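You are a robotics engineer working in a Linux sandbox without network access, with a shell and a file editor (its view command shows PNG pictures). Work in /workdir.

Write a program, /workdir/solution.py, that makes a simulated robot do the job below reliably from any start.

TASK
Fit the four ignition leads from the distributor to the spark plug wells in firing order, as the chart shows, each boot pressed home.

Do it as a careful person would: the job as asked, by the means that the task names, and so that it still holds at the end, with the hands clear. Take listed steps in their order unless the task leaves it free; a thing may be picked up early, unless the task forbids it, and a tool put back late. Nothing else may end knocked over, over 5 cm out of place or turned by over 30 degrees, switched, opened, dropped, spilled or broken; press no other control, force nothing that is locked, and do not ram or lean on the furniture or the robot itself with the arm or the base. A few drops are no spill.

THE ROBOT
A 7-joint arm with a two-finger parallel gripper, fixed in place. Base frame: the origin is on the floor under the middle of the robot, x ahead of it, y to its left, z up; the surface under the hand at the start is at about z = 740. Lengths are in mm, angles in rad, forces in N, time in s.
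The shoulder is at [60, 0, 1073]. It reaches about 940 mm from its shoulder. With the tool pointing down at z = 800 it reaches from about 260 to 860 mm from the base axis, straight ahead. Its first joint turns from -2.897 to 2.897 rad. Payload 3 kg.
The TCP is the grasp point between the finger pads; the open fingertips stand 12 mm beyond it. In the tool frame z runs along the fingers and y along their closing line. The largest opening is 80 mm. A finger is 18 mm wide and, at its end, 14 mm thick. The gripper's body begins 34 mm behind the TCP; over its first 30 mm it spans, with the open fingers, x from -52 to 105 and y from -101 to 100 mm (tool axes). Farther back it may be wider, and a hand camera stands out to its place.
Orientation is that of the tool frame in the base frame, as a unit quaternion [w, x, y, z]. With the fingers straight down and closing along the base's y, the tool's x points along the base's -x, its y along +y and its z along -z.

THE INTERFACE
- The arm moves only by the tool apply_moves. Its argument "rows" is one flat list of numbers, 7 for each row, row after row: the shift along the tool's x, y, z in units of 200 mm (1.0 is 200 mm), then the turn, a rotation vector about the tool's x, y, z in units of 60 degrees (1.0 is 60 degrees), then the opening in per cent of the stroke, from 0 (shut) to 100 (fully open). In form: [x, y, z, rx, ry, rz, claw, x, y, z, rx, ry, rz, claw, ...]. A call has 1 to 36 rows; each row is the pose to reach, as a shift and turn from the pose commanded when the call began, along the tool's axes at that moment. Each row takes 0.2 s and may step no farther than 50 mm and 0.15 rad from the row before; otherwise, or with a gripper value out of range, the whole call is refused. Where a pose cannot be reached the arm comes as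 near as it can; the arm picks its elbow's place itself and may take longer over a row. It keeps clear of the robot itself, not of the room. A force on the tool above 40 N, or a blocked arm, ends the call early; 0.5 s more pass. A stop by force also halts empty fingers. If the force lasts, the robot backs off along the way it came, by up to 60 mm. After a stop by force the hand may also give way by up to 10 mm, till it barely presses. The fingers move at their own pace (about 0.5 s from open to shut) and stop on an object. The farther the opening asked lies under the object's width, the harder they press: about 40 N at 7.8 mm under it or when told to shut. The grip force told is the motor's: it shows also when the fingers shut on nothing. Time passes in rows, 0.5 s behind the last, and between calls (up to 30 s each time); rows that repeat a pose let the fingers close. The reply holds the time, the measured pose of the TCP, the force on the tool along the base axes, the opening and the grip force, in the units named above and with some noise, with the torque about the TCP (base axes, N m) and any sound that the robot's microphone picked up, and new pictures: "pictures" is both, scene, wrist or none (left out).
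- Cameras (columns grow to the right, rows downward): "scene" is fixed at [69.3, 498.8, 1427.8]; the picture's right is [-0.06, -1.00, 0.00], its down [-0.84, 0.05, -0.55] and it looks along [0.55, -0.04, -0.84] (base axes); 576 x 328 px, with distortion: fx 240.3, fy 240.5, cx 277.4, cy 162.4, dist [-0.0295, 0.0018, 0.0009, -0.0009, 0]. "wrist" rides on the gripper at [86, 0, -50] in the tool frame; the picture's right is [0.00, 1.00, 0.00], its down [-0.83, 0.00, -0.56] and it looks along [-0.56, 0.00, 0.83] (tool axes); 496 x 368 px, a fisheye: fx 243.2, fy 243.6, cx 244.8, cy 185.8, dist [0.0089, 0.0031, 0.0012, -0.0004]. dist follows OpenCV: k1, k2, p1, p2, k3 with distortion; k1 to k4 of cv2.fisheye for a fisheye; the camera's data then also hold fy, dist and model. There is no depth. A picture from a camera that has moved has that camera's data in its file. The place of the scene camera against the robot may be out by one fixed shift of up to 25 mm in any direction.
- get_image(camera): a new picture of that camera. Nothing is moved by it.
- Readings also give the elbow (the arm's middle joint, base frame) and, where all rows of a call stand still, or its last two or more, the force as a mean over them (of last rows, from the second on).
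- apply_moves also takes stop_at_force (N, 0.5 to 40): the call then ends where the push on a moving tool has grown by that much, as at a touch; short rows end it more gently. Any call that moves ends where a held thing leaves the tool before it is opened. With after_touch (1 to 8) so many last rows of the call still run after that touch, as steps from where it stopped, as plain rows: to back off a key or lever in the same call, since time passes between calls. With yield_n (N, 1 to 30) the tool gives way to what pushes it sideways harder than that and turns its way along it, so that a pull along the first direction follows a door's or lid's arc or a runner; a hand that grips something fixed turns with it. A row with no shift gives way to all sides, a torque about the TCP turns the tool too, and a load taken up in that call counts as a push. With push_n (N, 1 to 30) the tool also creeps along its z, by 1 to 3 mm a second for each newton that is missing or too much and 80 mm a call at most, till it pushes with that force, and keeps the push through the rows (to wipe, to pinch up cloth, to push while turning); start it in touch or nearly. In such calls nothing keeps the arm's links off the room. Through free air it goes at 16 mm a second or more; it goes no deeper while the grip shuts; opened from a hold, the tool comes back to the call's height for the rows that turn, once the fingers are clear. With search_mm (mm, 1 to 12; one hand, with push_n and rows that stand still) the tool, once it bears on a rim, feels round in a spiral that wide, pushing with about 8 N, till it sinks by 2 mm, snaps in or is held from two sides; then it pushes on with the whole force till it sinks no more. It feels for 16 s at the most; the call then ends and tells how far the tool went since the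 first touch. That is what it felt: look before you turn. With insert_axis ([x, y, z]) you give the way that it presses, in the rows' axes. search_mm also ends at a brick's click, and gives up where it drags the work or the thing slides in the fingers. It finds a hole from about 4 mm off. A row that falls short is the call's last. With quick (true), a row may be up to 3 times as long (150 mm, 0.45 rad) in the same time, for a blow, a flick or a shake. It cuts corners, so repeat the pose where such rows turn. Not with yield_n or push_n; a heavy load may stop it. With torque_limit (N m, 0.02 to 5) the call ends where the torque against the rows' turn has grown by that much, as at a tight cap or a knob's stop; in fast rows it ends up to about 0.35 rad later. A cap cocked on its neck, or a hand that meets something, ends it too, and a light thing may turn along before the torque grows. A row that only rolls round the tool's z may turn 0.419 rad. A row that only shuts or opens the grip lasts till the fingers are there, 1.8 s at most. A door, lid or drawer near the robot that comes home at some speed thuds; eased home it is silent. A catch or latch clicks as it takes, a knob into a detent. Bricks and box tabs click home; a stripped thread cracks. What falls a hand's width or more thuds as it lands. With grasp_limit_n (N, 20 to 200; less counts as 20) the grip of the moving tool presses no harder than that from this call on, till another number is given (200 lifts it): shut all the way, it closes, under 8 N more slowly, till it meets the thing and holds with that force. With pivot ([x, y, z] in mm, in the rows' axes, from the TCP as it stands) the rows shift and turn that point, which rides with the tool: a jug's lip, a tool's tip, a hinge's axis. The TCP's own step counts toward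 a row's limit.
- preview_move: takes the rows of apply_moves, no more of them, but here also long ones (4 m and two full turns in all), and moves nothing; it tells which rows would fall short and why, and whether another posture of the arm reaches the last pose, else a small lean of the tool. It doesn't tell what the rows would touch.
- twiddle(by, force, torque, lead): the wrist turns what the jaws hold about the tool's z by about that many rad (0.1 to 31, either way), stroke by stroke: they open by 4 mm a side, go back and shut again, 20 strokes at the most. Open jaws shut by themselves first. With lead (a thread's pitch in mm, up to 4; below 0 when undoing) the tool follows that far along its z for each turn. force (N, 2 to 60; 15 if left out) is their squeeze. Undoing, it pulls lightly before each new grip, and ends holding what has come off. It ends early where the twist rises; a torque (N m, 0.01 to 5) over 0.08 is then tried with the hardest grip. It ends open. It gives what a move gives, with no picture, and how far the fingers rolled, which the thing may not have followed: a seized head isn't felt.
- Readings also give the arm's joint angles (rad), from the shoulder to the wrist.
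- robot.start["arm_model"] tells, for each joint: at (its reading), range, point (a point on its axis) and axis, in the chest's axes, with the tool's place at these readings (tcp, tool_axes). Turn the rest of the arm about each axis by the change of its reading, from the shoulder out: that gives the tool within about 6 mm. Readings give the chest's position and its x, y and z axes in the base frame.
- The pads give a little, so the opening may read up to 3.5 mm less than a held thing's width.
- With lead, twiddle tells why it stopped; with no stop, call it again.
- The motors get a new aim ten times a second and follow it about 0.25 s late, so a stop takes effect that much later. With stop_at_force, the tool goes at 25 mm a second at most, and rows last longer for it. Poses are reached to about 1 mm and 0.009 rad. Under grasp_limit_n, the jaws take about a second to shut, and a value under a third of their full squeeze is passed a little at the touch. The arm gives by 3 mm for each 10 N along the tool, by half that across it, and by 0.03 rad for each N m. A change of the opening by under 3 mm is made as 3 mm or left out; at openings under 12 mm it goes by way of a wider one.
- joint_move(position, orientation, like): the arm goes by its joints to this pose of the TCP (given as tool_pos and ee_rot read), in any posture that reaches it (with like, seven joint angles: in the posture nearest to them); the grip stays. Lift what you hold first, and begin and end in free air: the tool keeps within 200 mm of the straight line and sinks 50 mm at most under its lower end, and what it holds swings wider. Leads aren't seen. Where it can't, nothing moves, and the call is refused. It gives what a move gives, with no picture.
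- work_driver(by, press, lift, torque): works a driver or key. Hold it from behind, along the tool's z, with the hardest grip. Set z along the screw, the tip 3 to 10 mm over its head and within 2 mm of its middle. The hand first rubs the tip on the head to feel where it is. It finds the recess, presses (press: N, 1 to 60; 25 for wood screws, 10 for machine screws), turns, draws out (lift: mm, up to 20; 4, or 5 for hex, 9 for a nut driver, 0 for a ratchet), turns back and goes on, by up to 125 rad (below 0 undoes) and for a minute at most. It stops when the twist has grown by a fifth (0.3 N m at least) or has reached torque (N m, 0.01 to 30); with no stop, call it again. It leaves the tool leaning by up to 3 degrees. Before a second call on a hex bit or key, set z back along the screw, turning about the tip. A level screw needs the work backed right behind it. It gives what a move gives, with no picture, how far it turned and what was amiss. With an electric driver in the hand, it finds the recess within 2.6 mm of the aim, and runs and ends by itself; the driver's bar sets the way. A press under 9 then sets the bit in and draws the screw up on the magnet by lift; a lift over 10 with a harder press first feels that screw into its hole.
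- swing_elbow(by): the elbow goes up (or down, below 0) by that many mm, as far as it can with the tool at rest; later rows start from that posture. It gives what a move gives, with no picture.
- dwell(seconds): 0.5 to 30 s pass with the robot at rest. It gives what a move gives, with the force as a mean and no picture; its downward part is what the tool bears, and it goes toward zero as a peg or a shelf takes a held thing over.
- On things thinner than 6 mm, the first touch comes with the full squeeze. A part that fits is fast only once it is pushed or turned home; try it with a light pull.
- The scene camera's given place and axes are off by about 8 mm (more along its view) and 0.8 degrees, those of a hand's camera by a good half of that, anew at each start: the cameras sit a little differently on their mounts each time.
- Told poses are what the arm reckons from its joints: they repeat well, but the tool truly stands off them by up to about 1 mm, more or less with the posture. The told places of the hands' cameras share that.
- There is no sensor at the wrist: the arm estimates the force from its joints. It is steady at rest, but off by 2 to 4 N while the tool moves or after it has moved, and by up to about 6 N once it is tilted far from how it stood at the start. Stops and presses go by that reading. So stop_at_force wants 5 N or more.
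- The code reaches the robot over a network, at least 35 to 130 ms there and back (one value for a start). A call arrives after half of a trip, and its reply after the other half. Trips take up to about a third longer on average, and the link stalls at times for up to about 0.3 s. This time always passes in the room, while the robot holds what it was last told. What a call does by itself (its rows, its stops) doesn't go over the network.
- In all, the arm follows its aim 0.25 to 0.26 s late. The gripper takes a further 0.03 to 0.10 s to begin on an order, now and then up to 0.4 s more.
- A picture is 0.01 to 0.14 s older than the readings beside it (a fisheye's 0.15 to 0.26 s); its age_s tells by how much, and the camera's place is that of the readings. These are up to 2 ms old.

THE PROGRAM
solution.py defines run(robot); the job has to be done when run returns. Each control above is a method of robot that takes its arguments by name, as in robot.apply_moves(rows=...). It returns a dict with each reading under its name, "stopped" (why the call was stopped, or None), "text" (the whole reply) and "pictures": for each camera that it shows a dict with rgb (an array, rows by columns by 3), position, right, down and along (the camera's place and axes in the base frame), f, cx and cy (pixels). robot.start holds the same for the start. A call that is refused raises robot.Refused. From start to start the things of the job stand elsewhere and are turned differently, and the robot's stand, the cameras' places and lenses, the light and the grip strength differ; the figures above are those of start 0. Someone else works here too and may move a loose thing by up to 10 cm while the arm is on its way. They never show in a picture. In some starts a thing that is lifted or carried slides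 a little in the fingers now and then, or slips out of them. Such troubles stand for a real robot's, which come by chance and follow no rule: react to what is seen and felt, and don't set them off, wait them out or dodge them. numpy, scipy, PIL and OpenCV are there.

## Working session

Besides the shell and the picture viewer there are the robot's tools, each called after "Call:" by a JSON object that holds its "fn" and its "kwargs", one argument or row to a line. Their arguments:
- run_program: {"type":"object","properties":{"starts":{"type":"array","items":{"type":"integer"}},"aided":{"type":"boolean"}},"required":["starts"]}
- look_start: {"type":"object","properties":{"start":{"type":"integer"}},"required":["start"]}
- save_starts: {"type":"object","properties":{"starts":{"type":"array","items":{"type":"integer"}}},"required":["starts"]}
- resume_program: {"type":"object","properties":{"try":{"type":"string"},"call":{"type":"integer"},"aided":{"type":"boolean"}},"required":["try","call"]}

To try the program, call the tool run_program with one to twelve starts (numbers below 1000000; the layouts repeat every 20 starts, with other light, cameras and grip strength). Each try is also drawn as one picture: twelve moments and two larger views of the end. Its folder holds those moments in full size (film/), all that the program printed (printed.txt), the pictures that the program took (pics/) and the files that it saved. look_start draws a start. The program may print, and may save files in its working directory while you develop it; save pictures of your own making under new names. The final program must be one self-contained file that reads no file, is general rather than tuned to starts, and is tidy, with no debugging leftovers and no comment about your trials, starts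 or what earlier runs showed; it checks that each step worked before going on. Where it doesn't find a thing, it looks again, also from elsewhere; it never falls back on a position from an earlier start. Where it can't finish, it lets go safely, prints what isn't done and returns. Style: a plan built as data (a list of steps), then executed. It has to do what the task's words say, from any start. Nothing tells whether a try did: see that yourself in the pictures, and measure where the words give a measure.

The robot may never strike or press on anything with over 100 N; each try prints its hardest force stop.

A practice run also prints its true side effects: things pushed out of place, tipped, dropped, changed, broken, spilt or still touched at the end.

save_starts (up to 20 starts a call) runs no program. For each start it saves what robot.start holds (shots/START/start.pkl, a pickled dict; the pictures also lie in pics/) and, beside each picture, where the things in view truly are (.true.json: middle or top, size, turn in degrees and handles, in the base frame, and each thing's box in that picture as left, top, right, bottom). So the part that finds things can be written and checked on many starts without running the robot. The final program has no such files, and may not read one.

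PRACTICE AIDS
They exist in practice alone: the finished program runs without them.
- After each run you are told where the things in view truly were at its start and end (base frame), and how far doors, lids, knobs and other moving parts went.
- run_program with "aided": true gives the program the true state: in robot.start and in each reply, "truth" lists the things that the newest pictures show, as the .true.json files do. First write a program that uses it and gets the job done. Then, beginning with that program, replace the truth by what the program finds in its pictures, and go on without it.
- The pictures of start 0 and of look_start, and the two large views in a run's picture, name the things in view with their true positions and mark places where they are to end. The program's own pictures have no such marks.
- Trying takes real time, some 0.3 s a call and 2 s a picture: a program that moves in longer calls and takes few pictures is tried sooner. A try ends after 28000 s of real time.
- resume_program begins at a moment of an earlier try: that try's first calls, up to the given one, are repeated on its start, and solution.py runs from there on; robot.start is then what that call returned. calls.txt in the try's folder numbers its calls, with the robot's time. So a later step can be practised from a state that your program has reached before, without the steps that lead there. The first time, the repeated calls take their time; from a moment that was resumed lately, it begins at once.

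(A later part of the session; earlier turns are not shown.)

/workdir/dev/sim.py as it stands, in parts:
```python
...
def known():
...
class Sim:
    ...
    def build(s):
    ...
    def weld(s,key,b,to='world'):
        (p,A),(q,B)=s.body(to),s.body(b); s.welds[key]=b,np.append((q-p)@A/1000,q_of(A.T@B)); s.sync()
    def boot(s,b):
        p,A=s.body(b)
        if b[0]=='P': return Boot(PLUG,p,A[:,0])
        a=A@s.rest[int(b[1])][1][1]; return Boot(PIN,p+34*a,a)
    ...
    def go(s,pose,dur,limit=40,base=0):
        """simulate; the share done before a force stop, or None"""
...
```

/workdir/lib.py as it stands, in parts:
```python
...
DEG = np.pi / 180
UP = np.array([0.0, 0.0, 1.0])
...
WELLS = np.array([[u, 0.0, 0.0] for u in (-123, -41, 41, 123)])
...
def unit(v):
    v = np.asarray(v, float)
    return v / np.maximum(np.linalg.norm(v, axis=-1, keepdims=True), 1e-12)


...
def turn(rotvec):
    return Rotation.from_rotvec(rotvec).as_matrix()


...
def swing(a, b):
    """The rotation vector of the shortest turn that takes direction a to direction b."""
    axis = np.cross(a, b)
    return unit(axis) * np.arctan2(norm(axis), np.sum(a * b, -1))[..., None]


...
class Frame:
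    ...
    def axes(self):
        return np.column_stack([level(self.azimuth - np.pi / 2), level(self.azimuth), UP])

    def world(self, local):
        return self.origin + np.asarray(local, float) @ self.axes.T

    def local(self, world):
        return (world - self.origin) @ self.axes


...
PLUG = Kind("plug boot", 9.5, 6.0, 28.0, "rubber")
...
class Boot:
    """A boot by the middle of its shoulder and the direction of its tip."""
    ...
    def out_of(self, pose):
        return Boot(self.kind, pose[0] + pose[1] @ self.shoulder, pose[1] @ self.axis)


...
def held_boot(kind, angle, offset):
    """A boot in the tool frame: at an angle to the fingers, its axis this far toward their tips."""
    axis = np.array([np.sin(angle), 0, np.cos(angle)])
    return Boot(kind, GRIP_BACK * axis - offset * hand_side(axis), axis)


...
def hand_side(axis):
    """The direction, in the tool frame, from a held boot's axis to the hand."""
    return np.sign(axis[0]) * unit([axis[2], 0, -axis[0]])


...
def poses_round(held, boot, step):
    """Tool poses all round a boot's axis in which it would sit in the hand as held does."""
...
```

View /workdir/tmp/v.png

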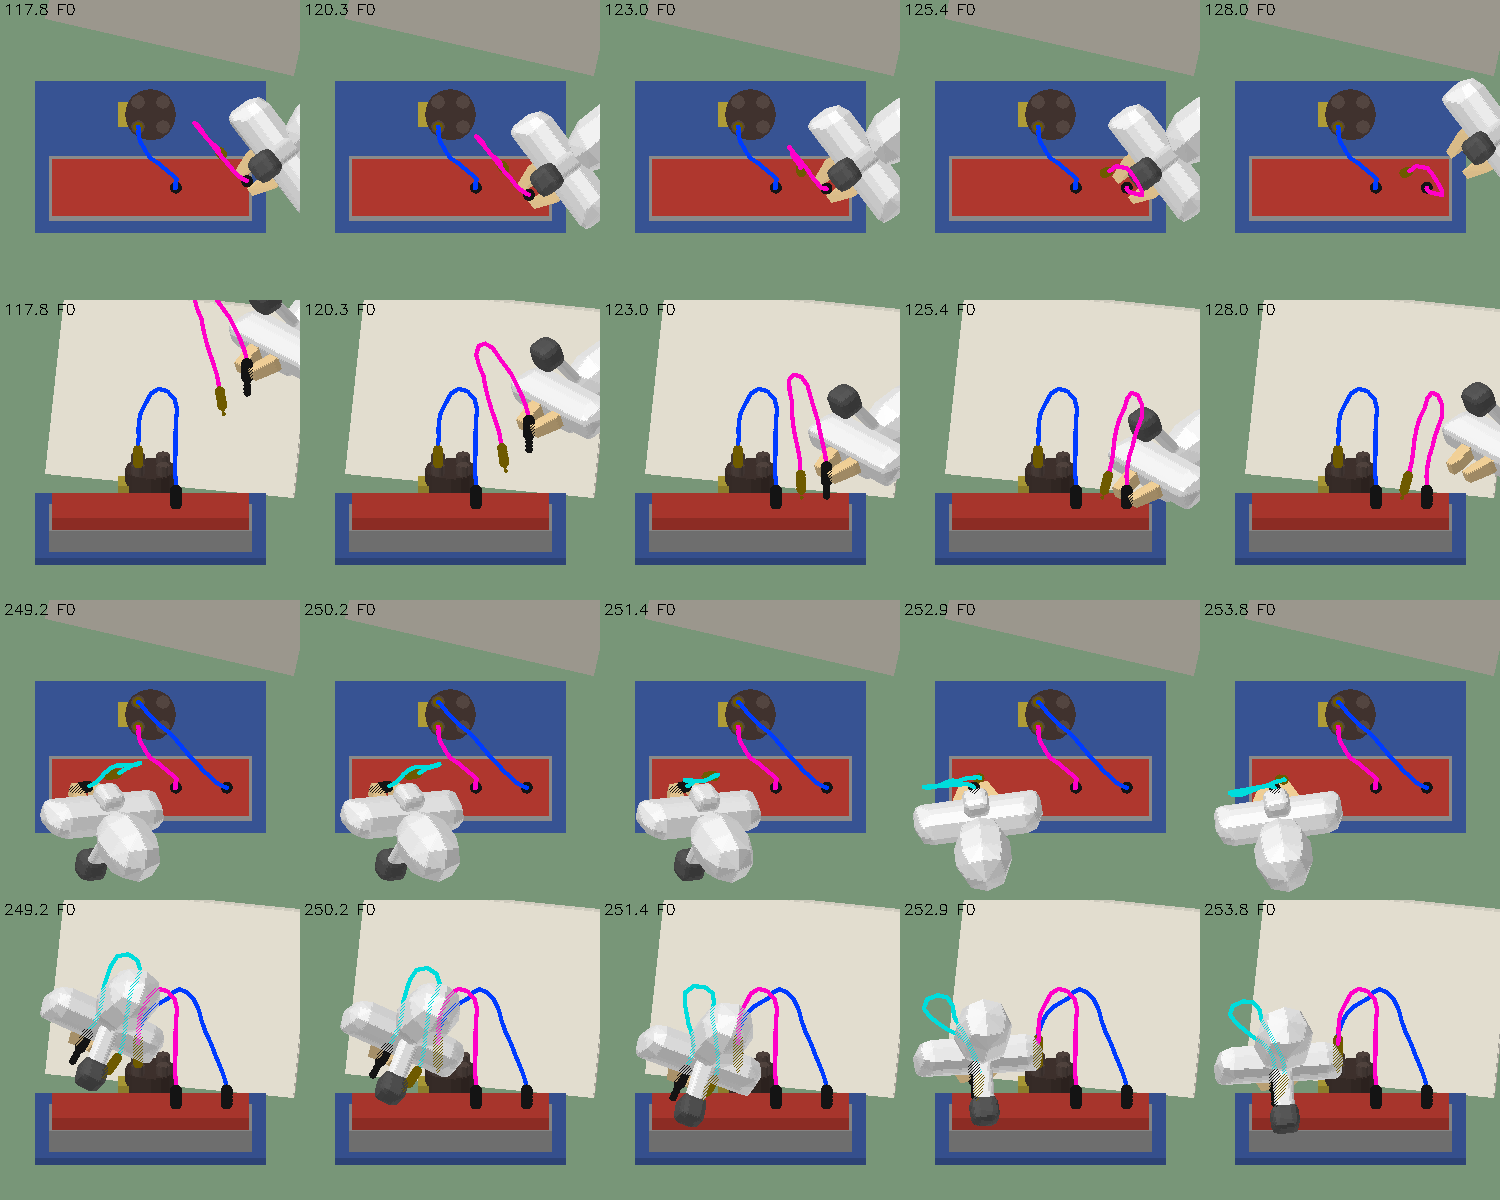

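```bash
cd /workdir/dev && cat > land2.py <<'E'
from sim import *
def one(job,bias,pitch,hover,out,ahead,alpha=45,offset=4):
    n,i=job; s=Sim(n); E=s.E; P,pin,_,_=s.rest[i]
    held=held_boot(PLUG,alpha*DEG,offset); seat=Boot(PLUG,E.world(WELLS[2]-[0,30,0]),-UP); pl,ax=poses_round(held,seat,3); k=(ax@hand_side(held.axis)@E.axes[:,1]).argmin(); axes=ax[k]
    A=np.column_stack([-UP,E.axes[:,0],-E.axes[:,1]])
    c=unit(A@(P.mean(0)-P[0])); T=turn(swing(c,unit(UP+np.tan(bias*DEG)*A[:,1]-np.tan(pitch*DEG)*A[:,2])))
    at=lambda tip,R:(tip-R@axes@held.tip,R@axes)
    over=seat.shoulder+out*A[:,1]-ahead*A[:,2]
    first=at(over+120*UP,T); b=held.out_of(first)
    s.fk=lambda:first; s.rest[i]=P,pin,b.shoulder,T@A; s.active=[i]; s.m=None; s.build(); s.d.qpos[7:9]=s.d.ctrl[0]=.0096; s.notip.add(f'P{i}'); s.weld('grip',f'P{i}','hand')
    s.go(first,2); h=E.local(s.boot(f'D{i}').tip)-E.local(b.tip); s.peak=0
    s.go(at(over+hover*UP,T),1.5); s.go(at(seat.shoulder+hover*UP,np.eye(3)),1); s.go(at(seat.shoulder+hover*UP,np.eye(3)),1.5); s.go(at(seat.shoulder-28*UP,np.eye(3)),1.5)
    D=s.boot(f'D{i}'); r=E.local(D.at(-19))-E.local(seat.shoulder); a=-np.arcsin(D.axis@E.axes)/DEG
    return h.round().astype(int).tolist(),f'{r[0]:3.0f}{r[1]:4.0f} /{a[0]:3.0f}{a[1]:4.0f}'+('!' if s.peak>5 else ' ')
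def row(a):
    j,v=a; o=[one(j,*v[:3],out,ah,*v[3:]) for out,ah in eval(sys.argv[3])]; return f'{j} {v} {str(o[0][0]):15s} '+'|'.join(x[1] for x in o)
if __name__=='__main__':
    from multiprocessing import Pool
    known()
    with Pool(2) as p: print(*p.map(row,list(product(eval(sys.argv[1]),eval(sys.argv[2])))),sep='\n')
E
time python land2.py "[(3,0),(9,2),(4,1),(8,0),(3,2)]" "[(17,0,6),(17,0,14),(17,4,6),(17,0,6,-70)]" "[(-20,0),(-10,0),(0,0),(10,0),(-20,12),(-10,12),(0,12),(-10,24)]"
```

```text
(3, 0) (17, 0, 6) [51, -8, -35]    36  11 / 13   9 | 36  11 / 14  10 | 37  11 / 13  10 | 37  11 / 14  10 | 36  10 / 12   9 | 36  10 / 12   9 | 36  10 / 13   9 | 37  14 / 18   8 
(3, 0) (17, 0, 14) [51, -8, -35]    37  12 / 17  11 | 37  12 / 16  11 | 37  12 / 16  11 | 37  12 / 16  11 | 37  11 / 16  11 | 37  11 / 16  11 | 37  12 / 16  11 | 37  12 / 16  11 
(3, 0) (17, 4, 6) [51, 8, -34]     36  17 / 17  12 | 37  14 / 18   8 | 37  14 / 18   8 | 37  14 / 18   8 | 25  15 /  1  -6!| 30  22 / 10  15!| 30  23 / 10  18 | 25  17 /  2 -12!
(3, 0) (17, 0, 6, -70) [51, -8, -35]    36   3 /  2   9 | 36   3 /  2  10 | 36   3 /  2  10 | 36   3 /  2  10 | 35   5 /  4   5 | 35   5 /  4   6 | 35   5 /  4   6 | 34   7 /  6  -0 
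(9, 2) (17, 0, 6) [54, -9, -36]    39  13 / 23  19 | 39  12 / 21  18 | 39  11 / 20  18 | 39  11 / 20  18 | 39  12 / 21  17 | 39  11 / 20  17 | 39  11 / 20  17 | 38  10 / 17  11 
(9, 2) (17, 0, 14) [54, -9, -36]    37  21 / 21  32 | 36  22 / 20  35 | 37  21 / 21  33 | 37  20 / 22  29 | 35  24 / 18  40 | 35  23 / 18  39 | 36  22 / 20  37 | 36  22 / 20  36 
(9, 2) (17, 4, 6) [55, 6, -35]     37  10 / 17   9 | 37  10 / 17  10 | 38  10 / 17  10 | 38  10 / 17  10 | 26  26 /  9  26 | 37  12 / 19   7 | 37  12 / 18   7 | 26  26 / 10  24 
(9, 2) (17, 0, 6, -70) [54, -9, -36]    37   6 /  8  18 | 37   6 /  8  18 | 37   7 /  8  18 | 37   7 /  8  18 | 36   8 /  9  13 | 36   8 /  9  14 | 36   8 /  9  14 | 36  10 / 12  10 
(4, 1) (17, 0, 6) [55, -5, -43]    38   5 / 12  17 | 37   5 / 10  12 | 37   6 /  8   9 | 37   6 /  8   8 | 36   8 /  9   2 | 36   5 /  2  -3 | 36   5 /  1  -3 | 37  10 / -0 -13 
(4, 1) (17, 0, 14) [55, -5, -43]    21  27 / 14  33 | 21  27 / 15  33 | 21  27 / 15  33 | 21  27 / 15  32 | 20  24 / 22  18 |  8  16 / 39 -11!|  8  16 / 39 -13!|  7  16 / 39 -16!
(4, 1) (17, 4, 6) [55, 13, -44]    35   9 /  7  -6 | 37   7 / -0  -8 | 36   7 /  0  -7 | 36   7 /  1  -7 | 33  13 /  4 -20 | 37  12 / -0 -18 | 37  11 / -0 -15 | 36  18 /  0 -25 
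(4, 1) (17, 0, 6, -70) [55, -5, -43]    38   6 / 12  18 | 37   5 /  9  12 | 36   5 /  7   8 | 35   5 /  6   5 | 35   6 /  7  -1 | 36   5 /  1  -3 | 36   5 /  1  -3 | 37  10 / -0 -13 
(8, 0) (17, 0, 6) [58, -7, -53]    41   4 / 20  17 | 38   0 /  0  10 | 44  -1 / -6   9 | 52  -1 /-11   8 | 37   7 / 15   1 | 38   5 / -1  -2 | 44   5 / -7  -2 | 38  10 / -0 -14 
(8, 0) (17, 0, 14) [58, -7, -53]    41   5 / 24  18 | 38   0 /  2  10 | 44  -1 / -5   9 | 51  -1 /-10   8 | 38   8 / 19   2 | 37   5 /  0  -2 | 44   5 / -6  -2 | 37  10 /  0 -14 
(8, 0) (17, 4, 6) [59, 11, -54]    36   8 / 13  -3 | 38   6 / -1  -6 | 45   7 / -7  -6 | 52   7 /-11  -5 | 32  12 /  6 -18 | 38  12 / -0 -17 | 45  13 / -6 -16 | 39  19 /  1 -26 
(8, 0) (17, 0, 6, -70) [58, -7, -53]    41   5 / 21  19 | 38  -0 / -1   9 | 44  -1 / -6   9 | 52  -1 /-11   8 | 37   7 / 14   2 | 38   5 / -1  -2 | 44   5 / -7  -2 | 38  10 / -0 -14 
(3, 2) (17, 0, 6) [51, -5, -59]    39   6 / 15  18 | 38   1 / -2  10 | 44  -0 /-10   8 | 51  -0 /-15   8 | 36   8 / 11   2 | 37   5 / -4  -4 | 43   5 /-10  -4 | 38  10 / -3 -16 
(3, 2) (17, 0, 14) [51, -5, -59]    38   5 / 13  16 | 38   0 / -3   9 | 44  -0 /-10   8 | 51  -0 /-15   8 | 36   8 / 10   2 | 37   5 / -4  -4 | 44   5 /-11  -4 | 38  10 / -3 -16 
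(3, 2) (17, 4, 6) [52, 11, -59]    36  10 / 14  -2 | 36   6 / -3  -8 | 42   6 / -9  -8 | 49   6 /-15  -7 | 32  12 /  7 -19 | 37  12 / -1 -19 | 44  12 / -7 -19 | 40  19 /  3 -29 
(3, 2) (17, 0, 6, -70) [51, -5, -59]    39   7 / 15  20 | 37   0 / -4   9 | 44  -0 /-10   8 | 51  -0 /-15   8 | 35   8 /  9   1 | 37   5 / -4  -4 | 43   5 /-10  -4 | 38  10 / -3 -16 
real	0m43.511s
user	1m18.554s
sys	0m0.201s
```

```bash
cd /workdir && wc -l src/*.py && cat src/a_head.py src/g_plan.py
```

```text
    98 src/a_head.py
   127 src/b_view.py
   179 src/c_engine.py
   337 src/d_leads.py
   133 src/e_room.py
   206 src/f_arm.py
   400 src/g_plan.py
    59 src/g_touch.py
   171 src/h1_hand.py
   170 src/h2_scout.py
   166 src/i_job.py
  2046 total
"""Fit four ignition leads between the distributor and the spark plug wells.

Lengths are in mm and angles in rad, in the robot's base frame unless a name says otherwise.
The engine frame has its origin on the valve cover midway between the wells; u runs from
well 1 to well 4 and v toward the distributor.
"""
from collections import Counter
from collections.abc import Callable
from contextlib import suppress
from dataclasses import dataclass, field, replace
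from functools import cache, cached_property, partial
from itertools import permutations, product

import cv2
import numpy as np
from scipy import ndimage
from scipy.optimize import least_squares
from scipy.spatial import cKDTree
from scipy.spatial.transform import Rotation

DEG = np.pi / 180
UP = np.array([0.0, 0.0, 1.0])

TABLE_Z = 740.0
COVER_HEIGHT = 70.0
WELLS = np.array([[u, 0.0, 0.0] for u in (-123, -41, 41, 123)])
TOWERS = np.array([[20, 98, 26.4], [-20, 98, 26.4], [-20, 138, 26.4], [20, 138, 26.4]])  # clockwise
CHART_LEAN = 28 * DEG
CHART_TOWERS = np.array([[26, 148], [-26, 148], [-26, 200], [26, 200]])  # across and up its face, clockwise


class Trouble(Exception):
    """A step did not work."""


# ---------------------------------------------------------------- geometry

def unit(v):
    v = np.asarray(v, float)
    return v / np.maximum(np.linalg.norm(v, axis=-1, keepdims=True), 1e-12)


def norm(v):
    return np.linalg.norm(v, axis=-1)


def wrap(angle):
    return (angle + np.pi) % (2 * np.pi) - np.pi


def level(azimuth):
    """The level unit vector with this azimuth."""
    return np.stack([np.cos(azimuth), np.sin(azimuth), np.zeros_like(azimuth)], -1)


def azimuth_of(v):
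    return np.arctan2(v[..., 1], v[..., 0])


def turn(rotvec):
    return Rotation.from_rotvec(rotvec).as_matrix()


def rotvec_of(matrix):
    return Rotation.from_matrix(matrix).as_rotvec()


def swing(a, b):
    """The rotation vector of the shortest turn that takes direction a to direction b."""
    axis = np.cross(a, b)
    return unit(axis) * np.arctan2(norm(axis), np.sum(a * b, -1))[..., None]


def across(axis):
    """Two unit vectors at right angles to this axis and to each other."""
    first = unit(np.cross(axis, np.where(np.abs(axis[..., 2:]) < 0.9, UP, [1.0, 0, 0])))
    return first, np.cross(axis, first)


def lean(heading, tilt):
    """Tool axes with the fingers tilted from straight down toward the heading, the camera behind."""
    z = np.sin(tilt) * level(heading) - np.cos(tilt) * UP
    x = -np.cos(tilt) * level(heading) - np.sin(tilt) * UP
    return np.stack([x, np.cross(z, x), z], -1)


def lattice(*ticks):
    """All combinations of these coordinates, one in each row."""
    return np.stack(np.meshgrid(*ticks, indexing="ij"), -1).reshape(-1, len(ticks)).astype(float)


def span(low, high, step):
    return np.linspace(low, high, int(round((high - low) / step)) + 1)


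def ramp(x, zero, one):
    return np.clip((x - zero) / (one - zero), 0, 1)


# ---------------------------------------------------------------- planning moves

HIGH = 375.0  # a height of the TCP over the table that clears the chart and the fitted leads
GRIP_BACK = 19.0  # the fingers take a boot this far behind its shoulder
APPROACH = 60.0
LEAST_PLAY = 7.0  # the open jaws are at least this much wider than what they take
WELL_ANGLES = (40, 45, -70, -80)  # between fingers and boot: holds that suit both the table and the wells
LIFT_ANGLES = (90, -90, 70, -70, 55, 110, -110, -125, -140)
STANDING_ANGLES = {50: 0, 40: 3, 60: 2, 30: 30, -40: 25, -50: 15, -60: 10, -75: 10}  # and their prices


def stacked(paths):
    return np.array([[pose[0] for pose in path] for path in paths]), np.array([[pose[1] for pose in path] for path in paths])


def held_boot(kind, angle, offset):
    """A boot in the tool frame: at an angle to the fingers, its axis this far toward their tips."""
    axis = np.array([np.sin(angle), 0, np.cos(angle)])
    return Boot(kind, GRIP_BACK * axis - offset * hand_side(axis), axis)


def holds_at(kind, angles):
    return [held_boot(kind, angle * DEG, offset) for angle in angles for offset in ((4, 10) if kind is CABLE else (2, 7.3))]


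def standing_holds(kind):
    """The holds for a boot that stands, each with its price."""
    return {held: price for angle, price in STANDING_ANGLES.items() for held in holds_at(kind, [angle])}


def hand_side(axis):
    """The direction, in the tool frame, from a held boot's axis to the hand."""
    return np.sign(axis[0]) * unit([axis[2], 0, -axis[0]])


def way_out(held):
    """The direction, in the tool frame, in which the open hand leaves a boot."""
    return unit(hand_side(held.axis) - UP)


def loop_side(held, side):
    """The direction, in the tool frame, from a held plug boot to its lead's other boot."""
    return side * np.sign(held.axis[0]) * np.array([0, 1, 0])


def hang_of(held, side):
    """Where, in the tool frame, a lead's other boot hangs beside a plug boot that is held upright."""
    return 57 * loop_side(held, side) - 12 * hand_side(held.axis)


def poses_round(held, boot, step):
    """Tool poses all round a boot's axis in which it would sit in the hand as held does."""
    first, second = across(boot.axis)
    rolls = np.arange(0, 360, step)[:, None] * DEG
    closing = np.cos(rolls) * first + np.sin(rolls) * second
    outer = np.stack(np.broadcast_arrays(boot.axis, closing, np.cross(boot.axis, closing)), -1)
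    axes = outer @ np.array([held.axis, [0, 1, 0], np.cross(held.axis, [0, 1, 0])])
    return boot.shoulder - axes @ held.shoulder, axes


def aligned(axes, held, boot):
    """The tool pose, turned least from these axes, that puts the held boot where this boot is."""
    axes = turn(swing(axes @ held.axis, boot.axis)) @ axes
    return boot.shoulder - axes @ held.shoulder, axes


def swept(distance, places, axes, parts, way):
    """The clearance at these poses and at three more along a way from each."""
    return np.array([clearance(distance, places + share * way, axes, parts) for share in (0, 0.25, 0.6, 1)])


def at_height(place, height):
    return np.append(place[:2], height)


def shortfall(gap, wanted):
    return np.maximum(wanted - gap, 0)


@dataclass
class Option:
    """One way to hold a boot at one end of a move."""
    held: Boot
    pose: tuple
    cost: float
    opening: float = 0

    @property
    def ready(self):
        """The pose from which the open hand comes in."""
        return self.pose[0] + APPROACH * self.pose[1] @ way_out(self.held), self.pose[1]

    @property
    def hover(self):
        """The pose with the boot's tip just over its seat."""
        return self.pose[0] + UP * (self.held.kind.tip_length + 14), self.pose[1]

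    def is_like(self, other):
        return self.held is other.held and np.sum(self.pose[1] * other.pose[1]) > 2.95 and norm(self.pose[0] - other.pose[0]) < 40


@dataclass
class Move:
    """A planned path of the hand with the hold that it has on a boot, and the posture to begin it in."""
    held: Boot
    path: list
    cost: float
    opening: float = 0
    joints: np.ndarray = None
    landing: np.ndarray = None


class Planner:
    def __init__(self, arm, room):
        self.arm, self.room, self.kinematics = arm, room, arm.kinematics

    def within_reach(self, options, limit=500):
        """The cheapest options that the arm reaches, dearer where it has to strain."""
        options = sorted(options, key=lambda option: option.cost)[:limit]
        if not options:
            return []
        _, ease = self.kinematics.postures(*stacked([[option.pose] for option in options]), STANCES[:5])
        return [replace(option, cost=option.cost + 30 * shortfall(room, 0.2)) for option, room in zip(options, ease) if room > 0.08]

    def grasps(self, lead, boot, holds):
        """The ways to take a boot in these holds, which are given with a price each."""
        room = self.room
        fingers, body = hand_balls(2 * boot.kind.radius + LEAST_PLAY)
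        hand, shutting = np.concatenate([fingers, body]), np.concatenate([fingers, hand_balls(0)[0]])
        cable = lead.cable_balls()
        boots, others, own = room.boot_distance(but=boot), room.cable_distance(but=lead), ball_distance([cable])
        stray = ball_distance([cable[norm(np.cross(cable[:, :3] - boot.shoulder, boot.axis)) > 9]])
        options = []
        for held, price in holds.items():
            places, axes = poses_round(held, boot, 7.5)
            way = APPROACH * axes @ way_out(held)
            body_gap, finger_gap = (swept(room.solid_distance, places, axes, part, way).min(0) for part in (body, fingers))
            free = (body_gap > 3) & (finger_gap > 0.8)
            places, axes, way = places[free], axes[free], way[free]
            spare = np.clip(swept(boots, places, axes, fingers, way).min(0) - 2, 0, 3)
            cost = (price + norm(held.at(-GRIP_BACK)) / 2 + shortfall(body_gap[free], 8) + 5 * shortfall(finger_gap[free], 2.5)
                    + 8 * shortfall(swept(boots, places, axes, hand, way).min(0), 3) + shortfall(spare, 3)
                    + 1.5 * shortfall(swept(own, places, axes, hand, way), 3).sum(0)
                    + 0.3 * shortfall(swept(others, places, axes, body, way), 5).sum(0)
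                    + sum(6 * shortfall(clearance(distance, places, axes, shutting), 2) for distance in (boots, others, stray))
                    + sum((norm(places - missed[0]) < 25) * (15 + 30 * (axes[..., 2] @ missed[1][:, 2] > 0.8)) for missed in room.missed))
            options += [Option(held, pose, total, 2 * (boot.kind.radius + more) + LEAST_PLAY)
                        for *pose, total, more in zip(places, axes, cost, spare)]
        return self.within_reach(options)

    def seatings(self, seat, holds, lead=None, boot=None):
        """The ways to hold a boot, in these holds, as it goes down into its seat."""
        room = self.room
        fingers, body = hand_balls(2 * seat.kind.radius + 6)
        hand = np.concatenate([fingers, body])
        boots, cables = room.boot_distance(but=boot), room.cable_distance(but=lead)
        options = []
        for held in holds:
            places, axes = poses_round(held, seat, 7.5)
            way = 40 * axes @ way_out(held)
            gap = clearance(room.solid_distance, places, axes, body)
            cost = (shortfall(gap, 15) + shortfall(clearance(room.solid_distance, places + way, axes, body), 5) / 4
                    + 8 * shortfall(clearance(boots, places, axes, hand), 4)
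                    + 0.25 * shortfall(swept(cables, places, axes, hand, 110 * UP), 8).sum(0))
            options += [Option(held, pose, price) for *pose, price, free in zip(places, axes, cost, gap > 4) if free]
        return self.within_reach(options)

    def through(self, *poses):
        """A path through these poses with knots close together."""
        path = [poses[0]]
        for start, goal in zip(poses, poses[1:]):
            length = norm(goal[0] - start[0]) / 35 + norm(rotvec_of(start[1].T @ goal[1])) / 0.25
            path += self.kinematics.arc(start, goal, np.linspace(0, 1, int(length) + 2)[1:])
        return path

    def workable(self, moves):
        """Those moves that the arm can go through, each with its posture, the best first."""
        if not moves:
            return []
        longest = max(len(move.path) for move in moves)
        places, axes = stacked([move.path + move.path[-1:] * (longest - len(move.path)) for move in moves])
        for move, *path, posture, ease in zip(moves, places, axes, *self.kinematics.postures(places, axes)):
            free = clearance(self.room.solid_distance, *path, hand_balls(0)[1]).min() > 3
            move.joints = posture
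            move.cost += 80 * shortfall(ease, 0.2) if ease > 0.08 and free else np.inf
        return sorted((move for move in moves if np.isfinite(move.cost)), key=lambda move: move.cost)

    def aloft(self, pose):
        """A pose high over this one, with the fingers down, and drawn toward the engine if it is far out."""
        place, axes = pose
        way = np.linspace(place, self.room.engine.world([0, -90, 0]), 30)
        near = np.append(norm((way - self.kinematics.shoulder)[:-1, :2]) < 660, True)
        return at_height(way[near.argmax()], self.room.table + HIGH), turn(swing(axes[:, 2], -UP)) @ axes

    def pickups(self, lead, boot, holds):
        """Moves that lift a loose lead by a boot."""
        grasps = sorted(self.grasps(lead, boot, holds), key=lambda grasp: grasp.cost)[:16]
        return self.workable([Move(grasp.held, [grasp.ready] + self.through(grasp.pose, grasp.hover, self.aloft(grasp.pose)),
                                   grasp.cost, grasp.opening) for grasp in grasps])

    def layings(self, held, start):
        """Moves that lay a lifted lead on a free part of the table, where it is easy to take."""
        room, shoulder, moves = self.room, self.kinematics.shoulder, []
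        cases = lattice(span(-600, 600, 25), span(-250, 200, 25), span(-50, 50, 25) * DEG)
        spots = room.engine.world(cases * [1, 1, 0]) + (held.kind.radius + 1 - COVER_HEIGHT) * UP
        frames = np.column_stack([spots, azimuth_of(spots - shoulder) + cases[:, 2]])
        lead_area = placed(frames, lattice((-45, 0, 45), span(-30, 190, 44), [0]))
        hand_area = placed(frames, lattice((-105, 0, 105), span(-20, 140, 40), [45]))
        others = np.minimum(room.boot_distance()(lead_area), room.cable_distance()(lead_area))
        cost = (np.abs(norm((spots - shoulder)[:, :2]) - 500) / 8 + 8 * np.abs(cases[:, 2]) + norm((spots - start)[:, :2]) / 20
                + shortfall(room.table_margin(lead_area).min(1), 45) + shortfall(others, 25).sum(1) / 8
                + shortfall(room.solid_distance(hand_area).min(1), 20)
                + shortfall(room.engine_distance(lead_area).min(1), 20) / 2)
        for index in np.argsort(cost)[:30]:
            places, axes = poses_round(held, Boot(held.kind, spots[index], -level(frames[index, 3])), 90)
            upper = (axes @ hand_side(held.axis))[:, 2].argmax()
            end = Option(held, (places[upper], axes[upper]), cost[index])
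            moves.append(Move(held, self.through(self.aloft(end.pose), end.hover) + [end.pose], end.cost))
        return self.workable(moves)

    def standing_places(self, seat):
        """Places on the cover where a lead's free boot can stand beside this seat, and the cost of each."""
        room = self.room
        local = lattice(span(-140, 140, 4), span(-28, 28, 4), [0])
        spots = room.engine.world(local)
        apart = norm((spots - seat.shoulder)[:, :2])
        column = spots[:, None] + span(30, 180, 30)[:, None] * UP
        others = ball_distance([boot.balls() for key, boot in room.seats.items() if room.is_home(*key)])
        cost = (shortfall(apart, 51) + shortfall(56, apart) + 0.7 * shortfall(others(spots + 20 * UP), 29)
                + 0.15 * shortfall(room.cable_distance()(column), 20).sum(1) + 0.1 * np.abs(local[:, 1])
                + 0.3 * shortfall(norm(local[:, None] - WELLS).min(1), 14) + 0.6 * shortfall(16, np.abs(local[:, 1])))
        return spots[cost < cost.min() + 25], cost[cost < cost.min() + 25]

    def landings(self, number, holds, side):
        """Ways to seat a plug boot, each with a place for the other boot, which hangs to this side of it.

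        The nearer that side is to the lead's tower, the less the cable is twisted in the end.
        """
        seat, tower = (self.room.seats[number, kind] for kind in (PLUG, PIN))
        spots, costs = self.standing_places(seat)
        options = []
        for seating in self.seatings(seat, holds):
            beside = azimuth_of(seating.pose[1] @ hang_of(seating.held, side))
            cost = (costs + 30 * shortfall(0.05, np.abs(wrap(azimuth_of(spots - seat.shoulder) - beside)))
                    + 6 * abs(wrap(azimuth_of(tower.shoulder - seat.shoulder) - beside)))
            options.append((replace(seating, cost=seating.cost + cost.min()), spots[cost.argmin()]))
        return sorted(options, key=lambda pair: pair[0].cost)

    def deliveries(self, number, holds, side, start, bulk=None):
        """Moves that bring a lifted plug boot to its well, and set its other boot down beside it on the way.

        A bent lead, whose bulk lies in another direction (in the tool frame) than usual, is tilted to hang as usual.
        """
        moves = []
        for seating, spot in self.landings(number, holds, side):
            held, (end, axes) = seating.held, seating.pose
            if sum(move.held is held for move in moves) < 12:
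                usual = unit(0.3 * loop_side(held, side) - 0.07 * hand_side(held.axis) - held.axis)
                tilted = axes @ turn(swing(usual if bulk is None else bulk, usual))
                over = spot - axes @ hang_of(held, side) - tilted @ held.tip
                before = over + 45 * axes @ hand_side(held.axis)
                first = turn(UP * np.subtract(*azimuth_of(np.array([start, end]) - self.kinematics.shoulder))) @ axes
                descent = at_height(before, start[2]), before + 150 * UP, over + 90 * UP, over + 12 * UP
                path = self.through((start, turn(swing(first[:, 2], -UP)) @ first), *((place, tilted) for place in descent), seating.hover)
                moves.append(Move(held, path + [seating.pose], seating.cost, landing=spot))
        return self.workable(moves)

    def well_holds(self, number, side):
        """The holds in which a plug boot can go into this lead's well, each with its price."""
        moves = self.deliveries(number, holds_at(PLUG, WELL_ANGLES), side, self.room.engine.world([0, -30, HIGH - COVER_HEIGHT]))
        return {move.held: move.cost - moves[0].cost + 8 * (move.held.axis[0] < 0) for move in reversed(moves)}

    def liftings(self, lead, well_holds):
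        """Moves that lift a loose lead, the best first: in a hold for the well or, at a price, in any other."""
        moves = self.pickups(lead, lead.boots[PLUG], well_holds) if PLUG in lead.boots else []
        for boot in [*lead.boots.values(), *lead.cable_pieces()]:
            price = {PLUG: 35, PIN: 50, CABLE: 80}[boot.kind]
            if all(move.cost > price + 10 for move in moves):
                moves += self.pickups(lead, boot, {held: price + 5 * abs(held.axis[2]) for held in holds_at(boot.kind, LIFT_ANGLES)})
        return sorted(moves, key=lambda move: move.cost)

    def tethered_paths(self, grasp, seating, anchor, sweep, upright):
        """Ways of a boot to its seat, each with a price: round its anchor by this sweep, as high as its cable lets it."""
        (start, start_axes), (end, end_axes) = grasp.pose, seating.pose
        top = 55 + max([end[2]] + [lead.line[:, 2].max() for lead in self.room.leads if anchor not in lead.boots.values()])
        first, chord = ((place - anchor.tail) * [1, 1, 0] for place in (start, end))
        for detour, beyond in product((0, 70, -70), (0, 45)):
            via = 0.7 * chord + detour * unit(np.cross(UP, chord))
            angles = azimuth_of(first) + span(0.25, 0.75, 0.25) * (sweep + wrap(azimuth_of(via) - azimuth_of(chord)))
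            track = np.array([first, *max(norm(first), 60) * level(angles), via, chord + beyond * end_axes @ hand_side(grasp.held.axis)])
            progress = np.cumsum(np.append(0, norm(np.diff(track, axis=0)) / 100 + np.abs(wrap(np.diff(azimuth_of(track))))))
            rises = np.minimum(235 * np.sqrt(np.maximum(1 - (norm(track) / 275) ** 2, 0.07)), top - anchor.tail[2])
            turns = [turn(upright * swing(axes[:, 2], -UP)) @ axes
                     for _, axes in self.kinematics.arc(grasp.pose, seating.pose, progress / progress[-1])]
            way = self.through(grasp.pose, (start + 40 * UP, start_axes), *zip(anchor.tail + track + rises[:, None] * UP, turns),
                               (seating.hover[0] + 20 * UP, end_axes), seating.hover)
            yield [grasp.ready, *way, seating.pose], (abs(detour) + beyond) / 25 + 2 * upright

    def winding(self, options, anchor):
        """For each option: the wrist's heading, and how far round from straight ahead the cable's fixed end lies."""
        places, axes = (array[:, 0] for array in stacked([[option.pose] for option in options]))
        bearing, _, _, heading = self.kinematics.polar(places, axes).T[:4]
        facing = bearing + heading + np.pi * (options[0].held.axis[0] < 0)
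        return facing, wrap(azimuth_of(anchor.tail - places) - facing)

    def pairings(self, grasps, seatings, anchor):
        """The best pairs of a grasp and a seating in one hold, each with its cost and its sweep round the anchor.

        It costs more where the cable has to go round the hand or is left twisted.
        """
        (facing, aside), (end_facing, end_aside) = self.winding(grasps, anchor), self.winding(seatings, anchor)
        sweep = wrap((end_facing + end_aside)[None] - (facing + aside)[:, None])
        sweep = np.array([sweep, sweep - 2 * np.pi * np.sign(sweep)])
        spin = end_facing[None] - facing[:, None]
        cost = (np.add.outer([option.cost for option in grasps], [option.cost for option in seatings])
                + 25 * (shortfall(1.7, np.abs(aside))[:, None] + shortfall(1.5, np.abs(aside[:, None] + sweep - spin)))
                + 4 * np.abs(spin) + 2 * np.abs(sweep))
        return [(cost[way, i, j], grasps[i], seatings[j], sweep[way, i, j]) for way, i, j in np.argwhere(cost < cost.min() + 40)]

    def transfers(self, lead, boot, seat, anchor):
        """Moves that take a boot to its seat while the lead's other boot, the anchor, is seated."""
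        holds = standing_holds(boot.kind)
        grasps = self.grasps(lead, boot, holds)
        seatings = self.seatings(seat, {grasp.held: None for grasp in grasps}, lead, boot)
        note("   options", len(grasps), min([g.cost for g in grasps] + [999]), len(seatings), min([g.cost for g in seatings] + [999]))  # DEV
        pairs = []
        for held in holds:
            starts, ends = ([option for option in options if option.held is held] for options in (grasps, seatings))
            chosen = []
            for pair in sorted(self.pairings(starts, ends, anchor), key=lambda pair: pair[0]) if starts and ends else ():
                if len(chosen) < 10 and not any(pair[1].is_like(other[1]) and pair[2].is_like(other[2]) for other in chosen):
                    chosen.append(pair)
            pairs += chosen
        boots, cables = self.room.boot_distance(but=boot), self.room.cable_distance(but=lead)
        moves = []
        for (cost, grasp, end, sweep), upright in product(sorted(pairs, key=lambda pair: pair[0])[:60], (0, 1)):
            parts = np.concatenate([*hand_balls(2 * boot.kind.radius), grasp.held.balls()])
            ways = []
            for path, price in self.tethered_paths(grasp, end, anchor, sweep, upright):
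                places, axes = (array[0] for array in stacked([path[2:-1]]))
                price += sum(weight * shortfall(clearance(distance, places, axes, parts), 3).sum()
                             for distance, weight in ((boots, 3), (cables, 0.2)))
                ways.append(Move(grasp.held, path, cost + price, grasp.opening))
            moves.append(min(ways, key=lambda move: move.cost))
        return self.workable(moves)

    def pressings(self, lead, boot, seat):
        """Moves that take a boot that stands in its seat's mouth and press it down."""
        grasps = sorted(self.grasps(lead, boot, standing_holds(boot.kind)), key=lambda grasp: grasp.cost)[:60]
        return self.workable([Move(grasp.held, [grasp.ready, grasp.pose, aligned(grasp.pose[1], grasp.held, seat)],
                                   grasp.cost, grasp.opening) for grasp in grasps])

    def route_gap(self, route):
        """The least gap between anything and the hand, its load or the forearm, on straight ways between postures."""
        joints = np.concatenate([np.linspace(a, b, 4 + int(np.abs(b - a).max() / 0.04)) for a, b in zip(route, route[1:])])
        places, axes, points, _ = self.kinematics.forward(joints)
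        distance = self.room.any_distance()
        hand = np.concatenate(hand_balls(self.arm.opening))
        to_column = norm((carried(places, axes, hand) - self.kinematics.shoulder)[..., :2]) - hand[:, 3] - 110
        over_load = places[:, 2].min() - self.room.table - HIGH + 50 if self.arm.holding else np.inf
        return min(clearance(distance, places, axes, hand).min(), to_column.min(), over_load,
                   distance(np.linspace(points[:, 3], points[:, 5], 5)).min() - 75)

    def routes(self, goal):
        """Ways through free air to a posture, as lists of postures, the best first."""
        kinematics, start = self.kinematics, self.arm.joints
        ends = np.array([start, goal])
        places, axes, _, _ = kinematics.forward(ends)
        bearing, reach, _, heading = kinematics.polar(places, axes).T[:4]
        above = kinematics.shoulder * [1, 1, 0] + np.clip(reach, 400, 660)[:, None] * level(bearing)
        above[:, 2] = np.maximum(places[:, 2], self.room.table + HIGH)
        raised = kinematics.solve(above, axes, ends)[0]
        plain = kinematics.postures(above[:, None] + 30 * UP, lean(bearing + np.clip(heading, -1.6, 3.1), 0)[:, None], STANCES[:1])[0]
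        routes = [[goal], [raised[1], goal], [raised[0], goal], [*raised, goal], [raised[0], *plain, raised[1], goal]]
        way = stacked([kinematics.arc(*zip(above, axes), (0.25, 0.5, 0.75))])
        between, error = kinematics.solve(way[0][0], way[1][0], np.linspace(*raised, 5)[1:-1])
        if kinematics.ease(between, error).min() > 0.05:
            routes.append([raised[0], *between, raised[1], goal])
        wanted = min(30, self.route_gap([start, start]) - 2, self.route_gap([goal, goal]) - 2)
        return sorted(routes, key=lambda route: shortfall(self.route_gap([start] + route), wanted) + 0.1 * len(route))

    def viewpoints(self, target, eye, axes=None):
        """Poses, each with its posture, that show a target from as near to this eye point as may be."""
        bearing = azimuth_of(eye - self.kinematics.shoulder)
        angles = lattice(span(-100, 180, 20) * DEG, span(-50, 30, 10) * DEG) if axes is None else np.zeros((1, 2))
        axes = lean(bearing + angles[:, 0], angles[:, 1:]) if axes is None else axes[None]
        shifts = lattice((0, -50, -100, -160, -230, 60, 130), (0, 40, 90, 150, -50)) @ np.array([level(bearing), UP])
        eyes, axes = np.repeat(eye + shifts, len(axes), 0), np.tile(axes, (len(shifts), 1, 1))
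        places = eyes - axes @ CAMERA_PLACE
        askew = np.arccos(np.clip(np.sum(unit(target - eyes) * (axes @ CAMERA_SIGHT), 1), -1, 1))
        cost = np.add.outer(norm(shifts) / 100, np.abs(angles + [0, 0.3]) @ [0.2, 0.2]).ravel() + 3 * askew ** 2
        cost += shortfall(clearance(self.room.any_distance(), places, axes, np.concatenate(hand_balls(80))), 25)
        cost += shortfall(norm((places - 150 * axes[..., 2] - self.kinematics.shoulder)[:, :2]), 290) / 20
        for batch in np.array_split(np.argsort(cost), 1 + len(cost) // 60):
            joints, ease = self.kinematics.postures(places[batch, None], axes[batch, None], STANCES[:3])
            for index, posture in zip(batch[ease > 0.15], joints[ease > 0.15]):
                if cost[index] < 8:
                    yield (places[index], axes[index]), posture
```

```bash
cd /workdir && cat src/i_job.py
```

```text
# ---------------------------------------------------------------- the job

ATTEMPTS = 9


class Job:
    def __init__(self, robot):
        self.arm, self.room = Arm(robot), Room()
        self.hand = Hand(self.arm, self.room)
        self.scout, self.planner = Scout(self.hand), self.hand.planner
        self.put_down = None  # how to be rid of what is held, should its step fail

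    def fetch(self, number):
        """Lift a loose lead by its plug boot in a hold for this well; one that lies badly is laid out first."""
        room, hand, planner = self.room, self.hand, self.planner
        holds = cache(partial(planner.well_holds, number))
        self.put_down = hand.lay_down
        for _ in range(3):
            views = self.scout.survey_table()
            choices = [(lead, move) for lead in room.loose for move in planner.liftings(lead, holds(lead.side))[:1]]
            note("  choices", [(round(move.cost), round(room.burial(lead))) for lead, move in choices])  # DEV
            if not choices:
                raise Trouble("no lead can be taken")
            lead, move = min(choices, key=lambda choice: choice[1].cost + room.burial(choice[0]))
            self.scout.study(lead, move.path[1][0], views)
            move = hand.take(planner.liftings(lead, holds(lead.side)), loose=True)
            room.loose.remove(lead)
            hand.carry(move.path[2:])
            if move.held in holds(lead.side):
                return lead.side, unit(lead.line.mean(0) - lead.line[0]) @ move.path[1][1]
            self.arm.photo("scene"); note_hang(self.arm)  # DEV
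            hand.lay_down()
        raise Trouble("no lead comes to lie well")

    def bring_lead(self, number):
        """Put a loose lead's plug boot into its well, with the other boot standing on the cover beside it."""
        hand, seat = self.hand, self.room.seats[number, PLUG]
        side, bulk = self.fetch(number)
        move = hand.begin(self.planner.deliveries(number, [hand.held], side, self.arm.pose[0], bulk))
        note("  landing", self.room.engine.local(move.landing))  # DEV
        hand.carry(move.path[:-1])
        hand.find_mouth(seat)
        self.room.fitted[number] = Lead({PIN: Boot(PIN, move.landing + PIN.tip_length * UP, -UP)}, None)
        self.finish(number, PLUG, move)

    def move_free_end(self, number, kind):
        """Take the free boot of a lead whose other boot is seated, and put it into its seat."""
        hand, lead, seat = self.hand, self.room.fitted[number], self.room.seats[number, kind]
        boot, anchor = lead.boots.get(kind), lead.boots[other_kind(kind)]
        moves = self.planner.transfers(lead, boot, seat, anchor) if boot and lead.grasps[kind] < 4 else []
        if not moves or moves[0].cost > (200 if boot.tip[2] > self.room.engine.origin[2] - 5 else 80):
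            return self.take_out(number, anchor)
        lead.grasps[kind] += 1
        move = hand.take(moves)
        self.put_down = partial(hand.put_back, move)
        hand.carry(move.path[2:-1])
        self.arm.photo("scene")  # DEV
        hand.find_mouth(seat)
        self.finish(number, kind, move)

    def take_out(self, number, anchor):
        """Pull a lead whose free end can't be got at out of its seat, and lay it out on the table anew."""
        hand = self.hand
        self.put_down = None
        place, axes = hand.take(self.planner.pickups(self.room.fitted[number], anchor, standing_holds(anchor.kind))).path[1]
        self.arm.travel([(place + (anchor.kind.tip_length + 5) * UP, axes)], step=3)
        del self.room.fitted[number]
        self.put_down = hand.lay_down
        hand.lay_down()

    def press_again(self, number):
        """Press those boots of a lead that stand in their seats but are not home."""
        room, lead = self.room, self.room.fitted[number]
        for kind, boot in lead.boots.items():
            if room.is_entered(number, kind) and not room.is_home(number, kind):
                lead.grasps[kind] += 1
                self.finish(number, kind, self.hand.take(self.planner.pressings(lead, boot, room.seats[number, kind])))

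    def finish(self, number, kind, move):
        """Press the held boot, which has entered its seat, home and let it go."""
        lead, seat = self.room.fitted[number], self.room.seats[number, kind]
        self.put_down = None
        if not self.room.is_entered(number, kind):
            lead.line = arch(seat, lead.boots[other_kind(kind)])
        lead.boots[kind] = seat.raised(HOME_WITHIN)
        if self.hand.press_home(seat, move.held):
            lead.boots[kind] = seat
        self.hand.let_go()

    def seat_boot(self, number, kind):
        """See to it that one boot of the lead with this place in the firing order is home."""
        room = self.room
        if number in room.fitted:
            self.scout.watch_leads()
        if number not in room.fitted:
            self.bring_lead(number)
        elif room.is_entered(number, kind) or not room.is_home(number, other_kind(kind)):
            self.press_again(number)
        else:
            self.move_free_end(number, kind)
        if not room.is_home(number, kind):
            raise Trouble("the boot is not home yet")

    def check_boots(self):
        self.scout.watch_leads()
        for key in self.room.seats:
            if not self.room.is_home(*key):
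                self.seat_boot(*key)
                raise Trouble("a boot had come loose")

    def stand_clear(self):
        kinematics = self.arm.kinematics
        bearing = azimuth_of(self.room.engine.origin - kinematics.shoulder)
        pose = at_height(kinematics.shoulder + 380 * level(bearing), self.room.table + HIGH + 60), lean(bearing, 0)
        self.hand.reach(pose, kinematics.postures(*stacked([[pose]]))[0][0])

    def recover(self):
        """Put down what is held and get the fingers clear."""
        with suppress(Trouble, self.arm.robot.Refused):
            if self.arm.holding and self.put_down:
                self.put_down()
        with suppress(Trouble, self.arm.robot.Refused):
            if self.hand.engaged:
                self.hand.let_go()

    def attempt(self, step):
        """Carry out a step, again and a little differently where it goes wrong; True if it worked."""
        for count in range(ATTEMPTS):
            self.hand.repeating = count > 0
            TAG[0] = step.goal; note("STEP", step.goal, count, self.arm.reading["t"])  # DEV
            try:
                step.action(*step.arguments)
                return True
            except (Trouble, self.arm.robot.Refused) as trouble:
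                print(f"{step.goal}: {trouble}")
                note("  TROUBLE", trouble); self.arm.photo(); self.arm.photo("scene")  # DEV
                self.recover()
        return False


@dataclass
class Step:
    goal: str
    action: Callable
    arguments: tuple = ()


def make_plan(job):
    plan = [Step("find the engine", job.scout.find_engine),
            Step("measure the wells and towers", job.scout.measure_engine),
            Step("read the chart", job.scout.read_wiring)]
    for number, ordinal in enumerate(("first", "second", "third", "fourth")):
        plan += [Step(f"seat the {ordinal} lead's {kind.name}", job.seat_boot, (number, kind)) for kind in (PLUG, PIN)]
    return plan + [Step("check all boots", job.check_boots), Step("stand clear", job.stand_clear)]


def run(robot):
    job = Job(robot)
    plan = make_plan(job)
    for index, step in enumerate(plan):
        if not job.attempt(step):
            print("Not done:", "; ".join(left.goal for left in plan[index:]))
            return
    print("All four leads are fitted.")
```

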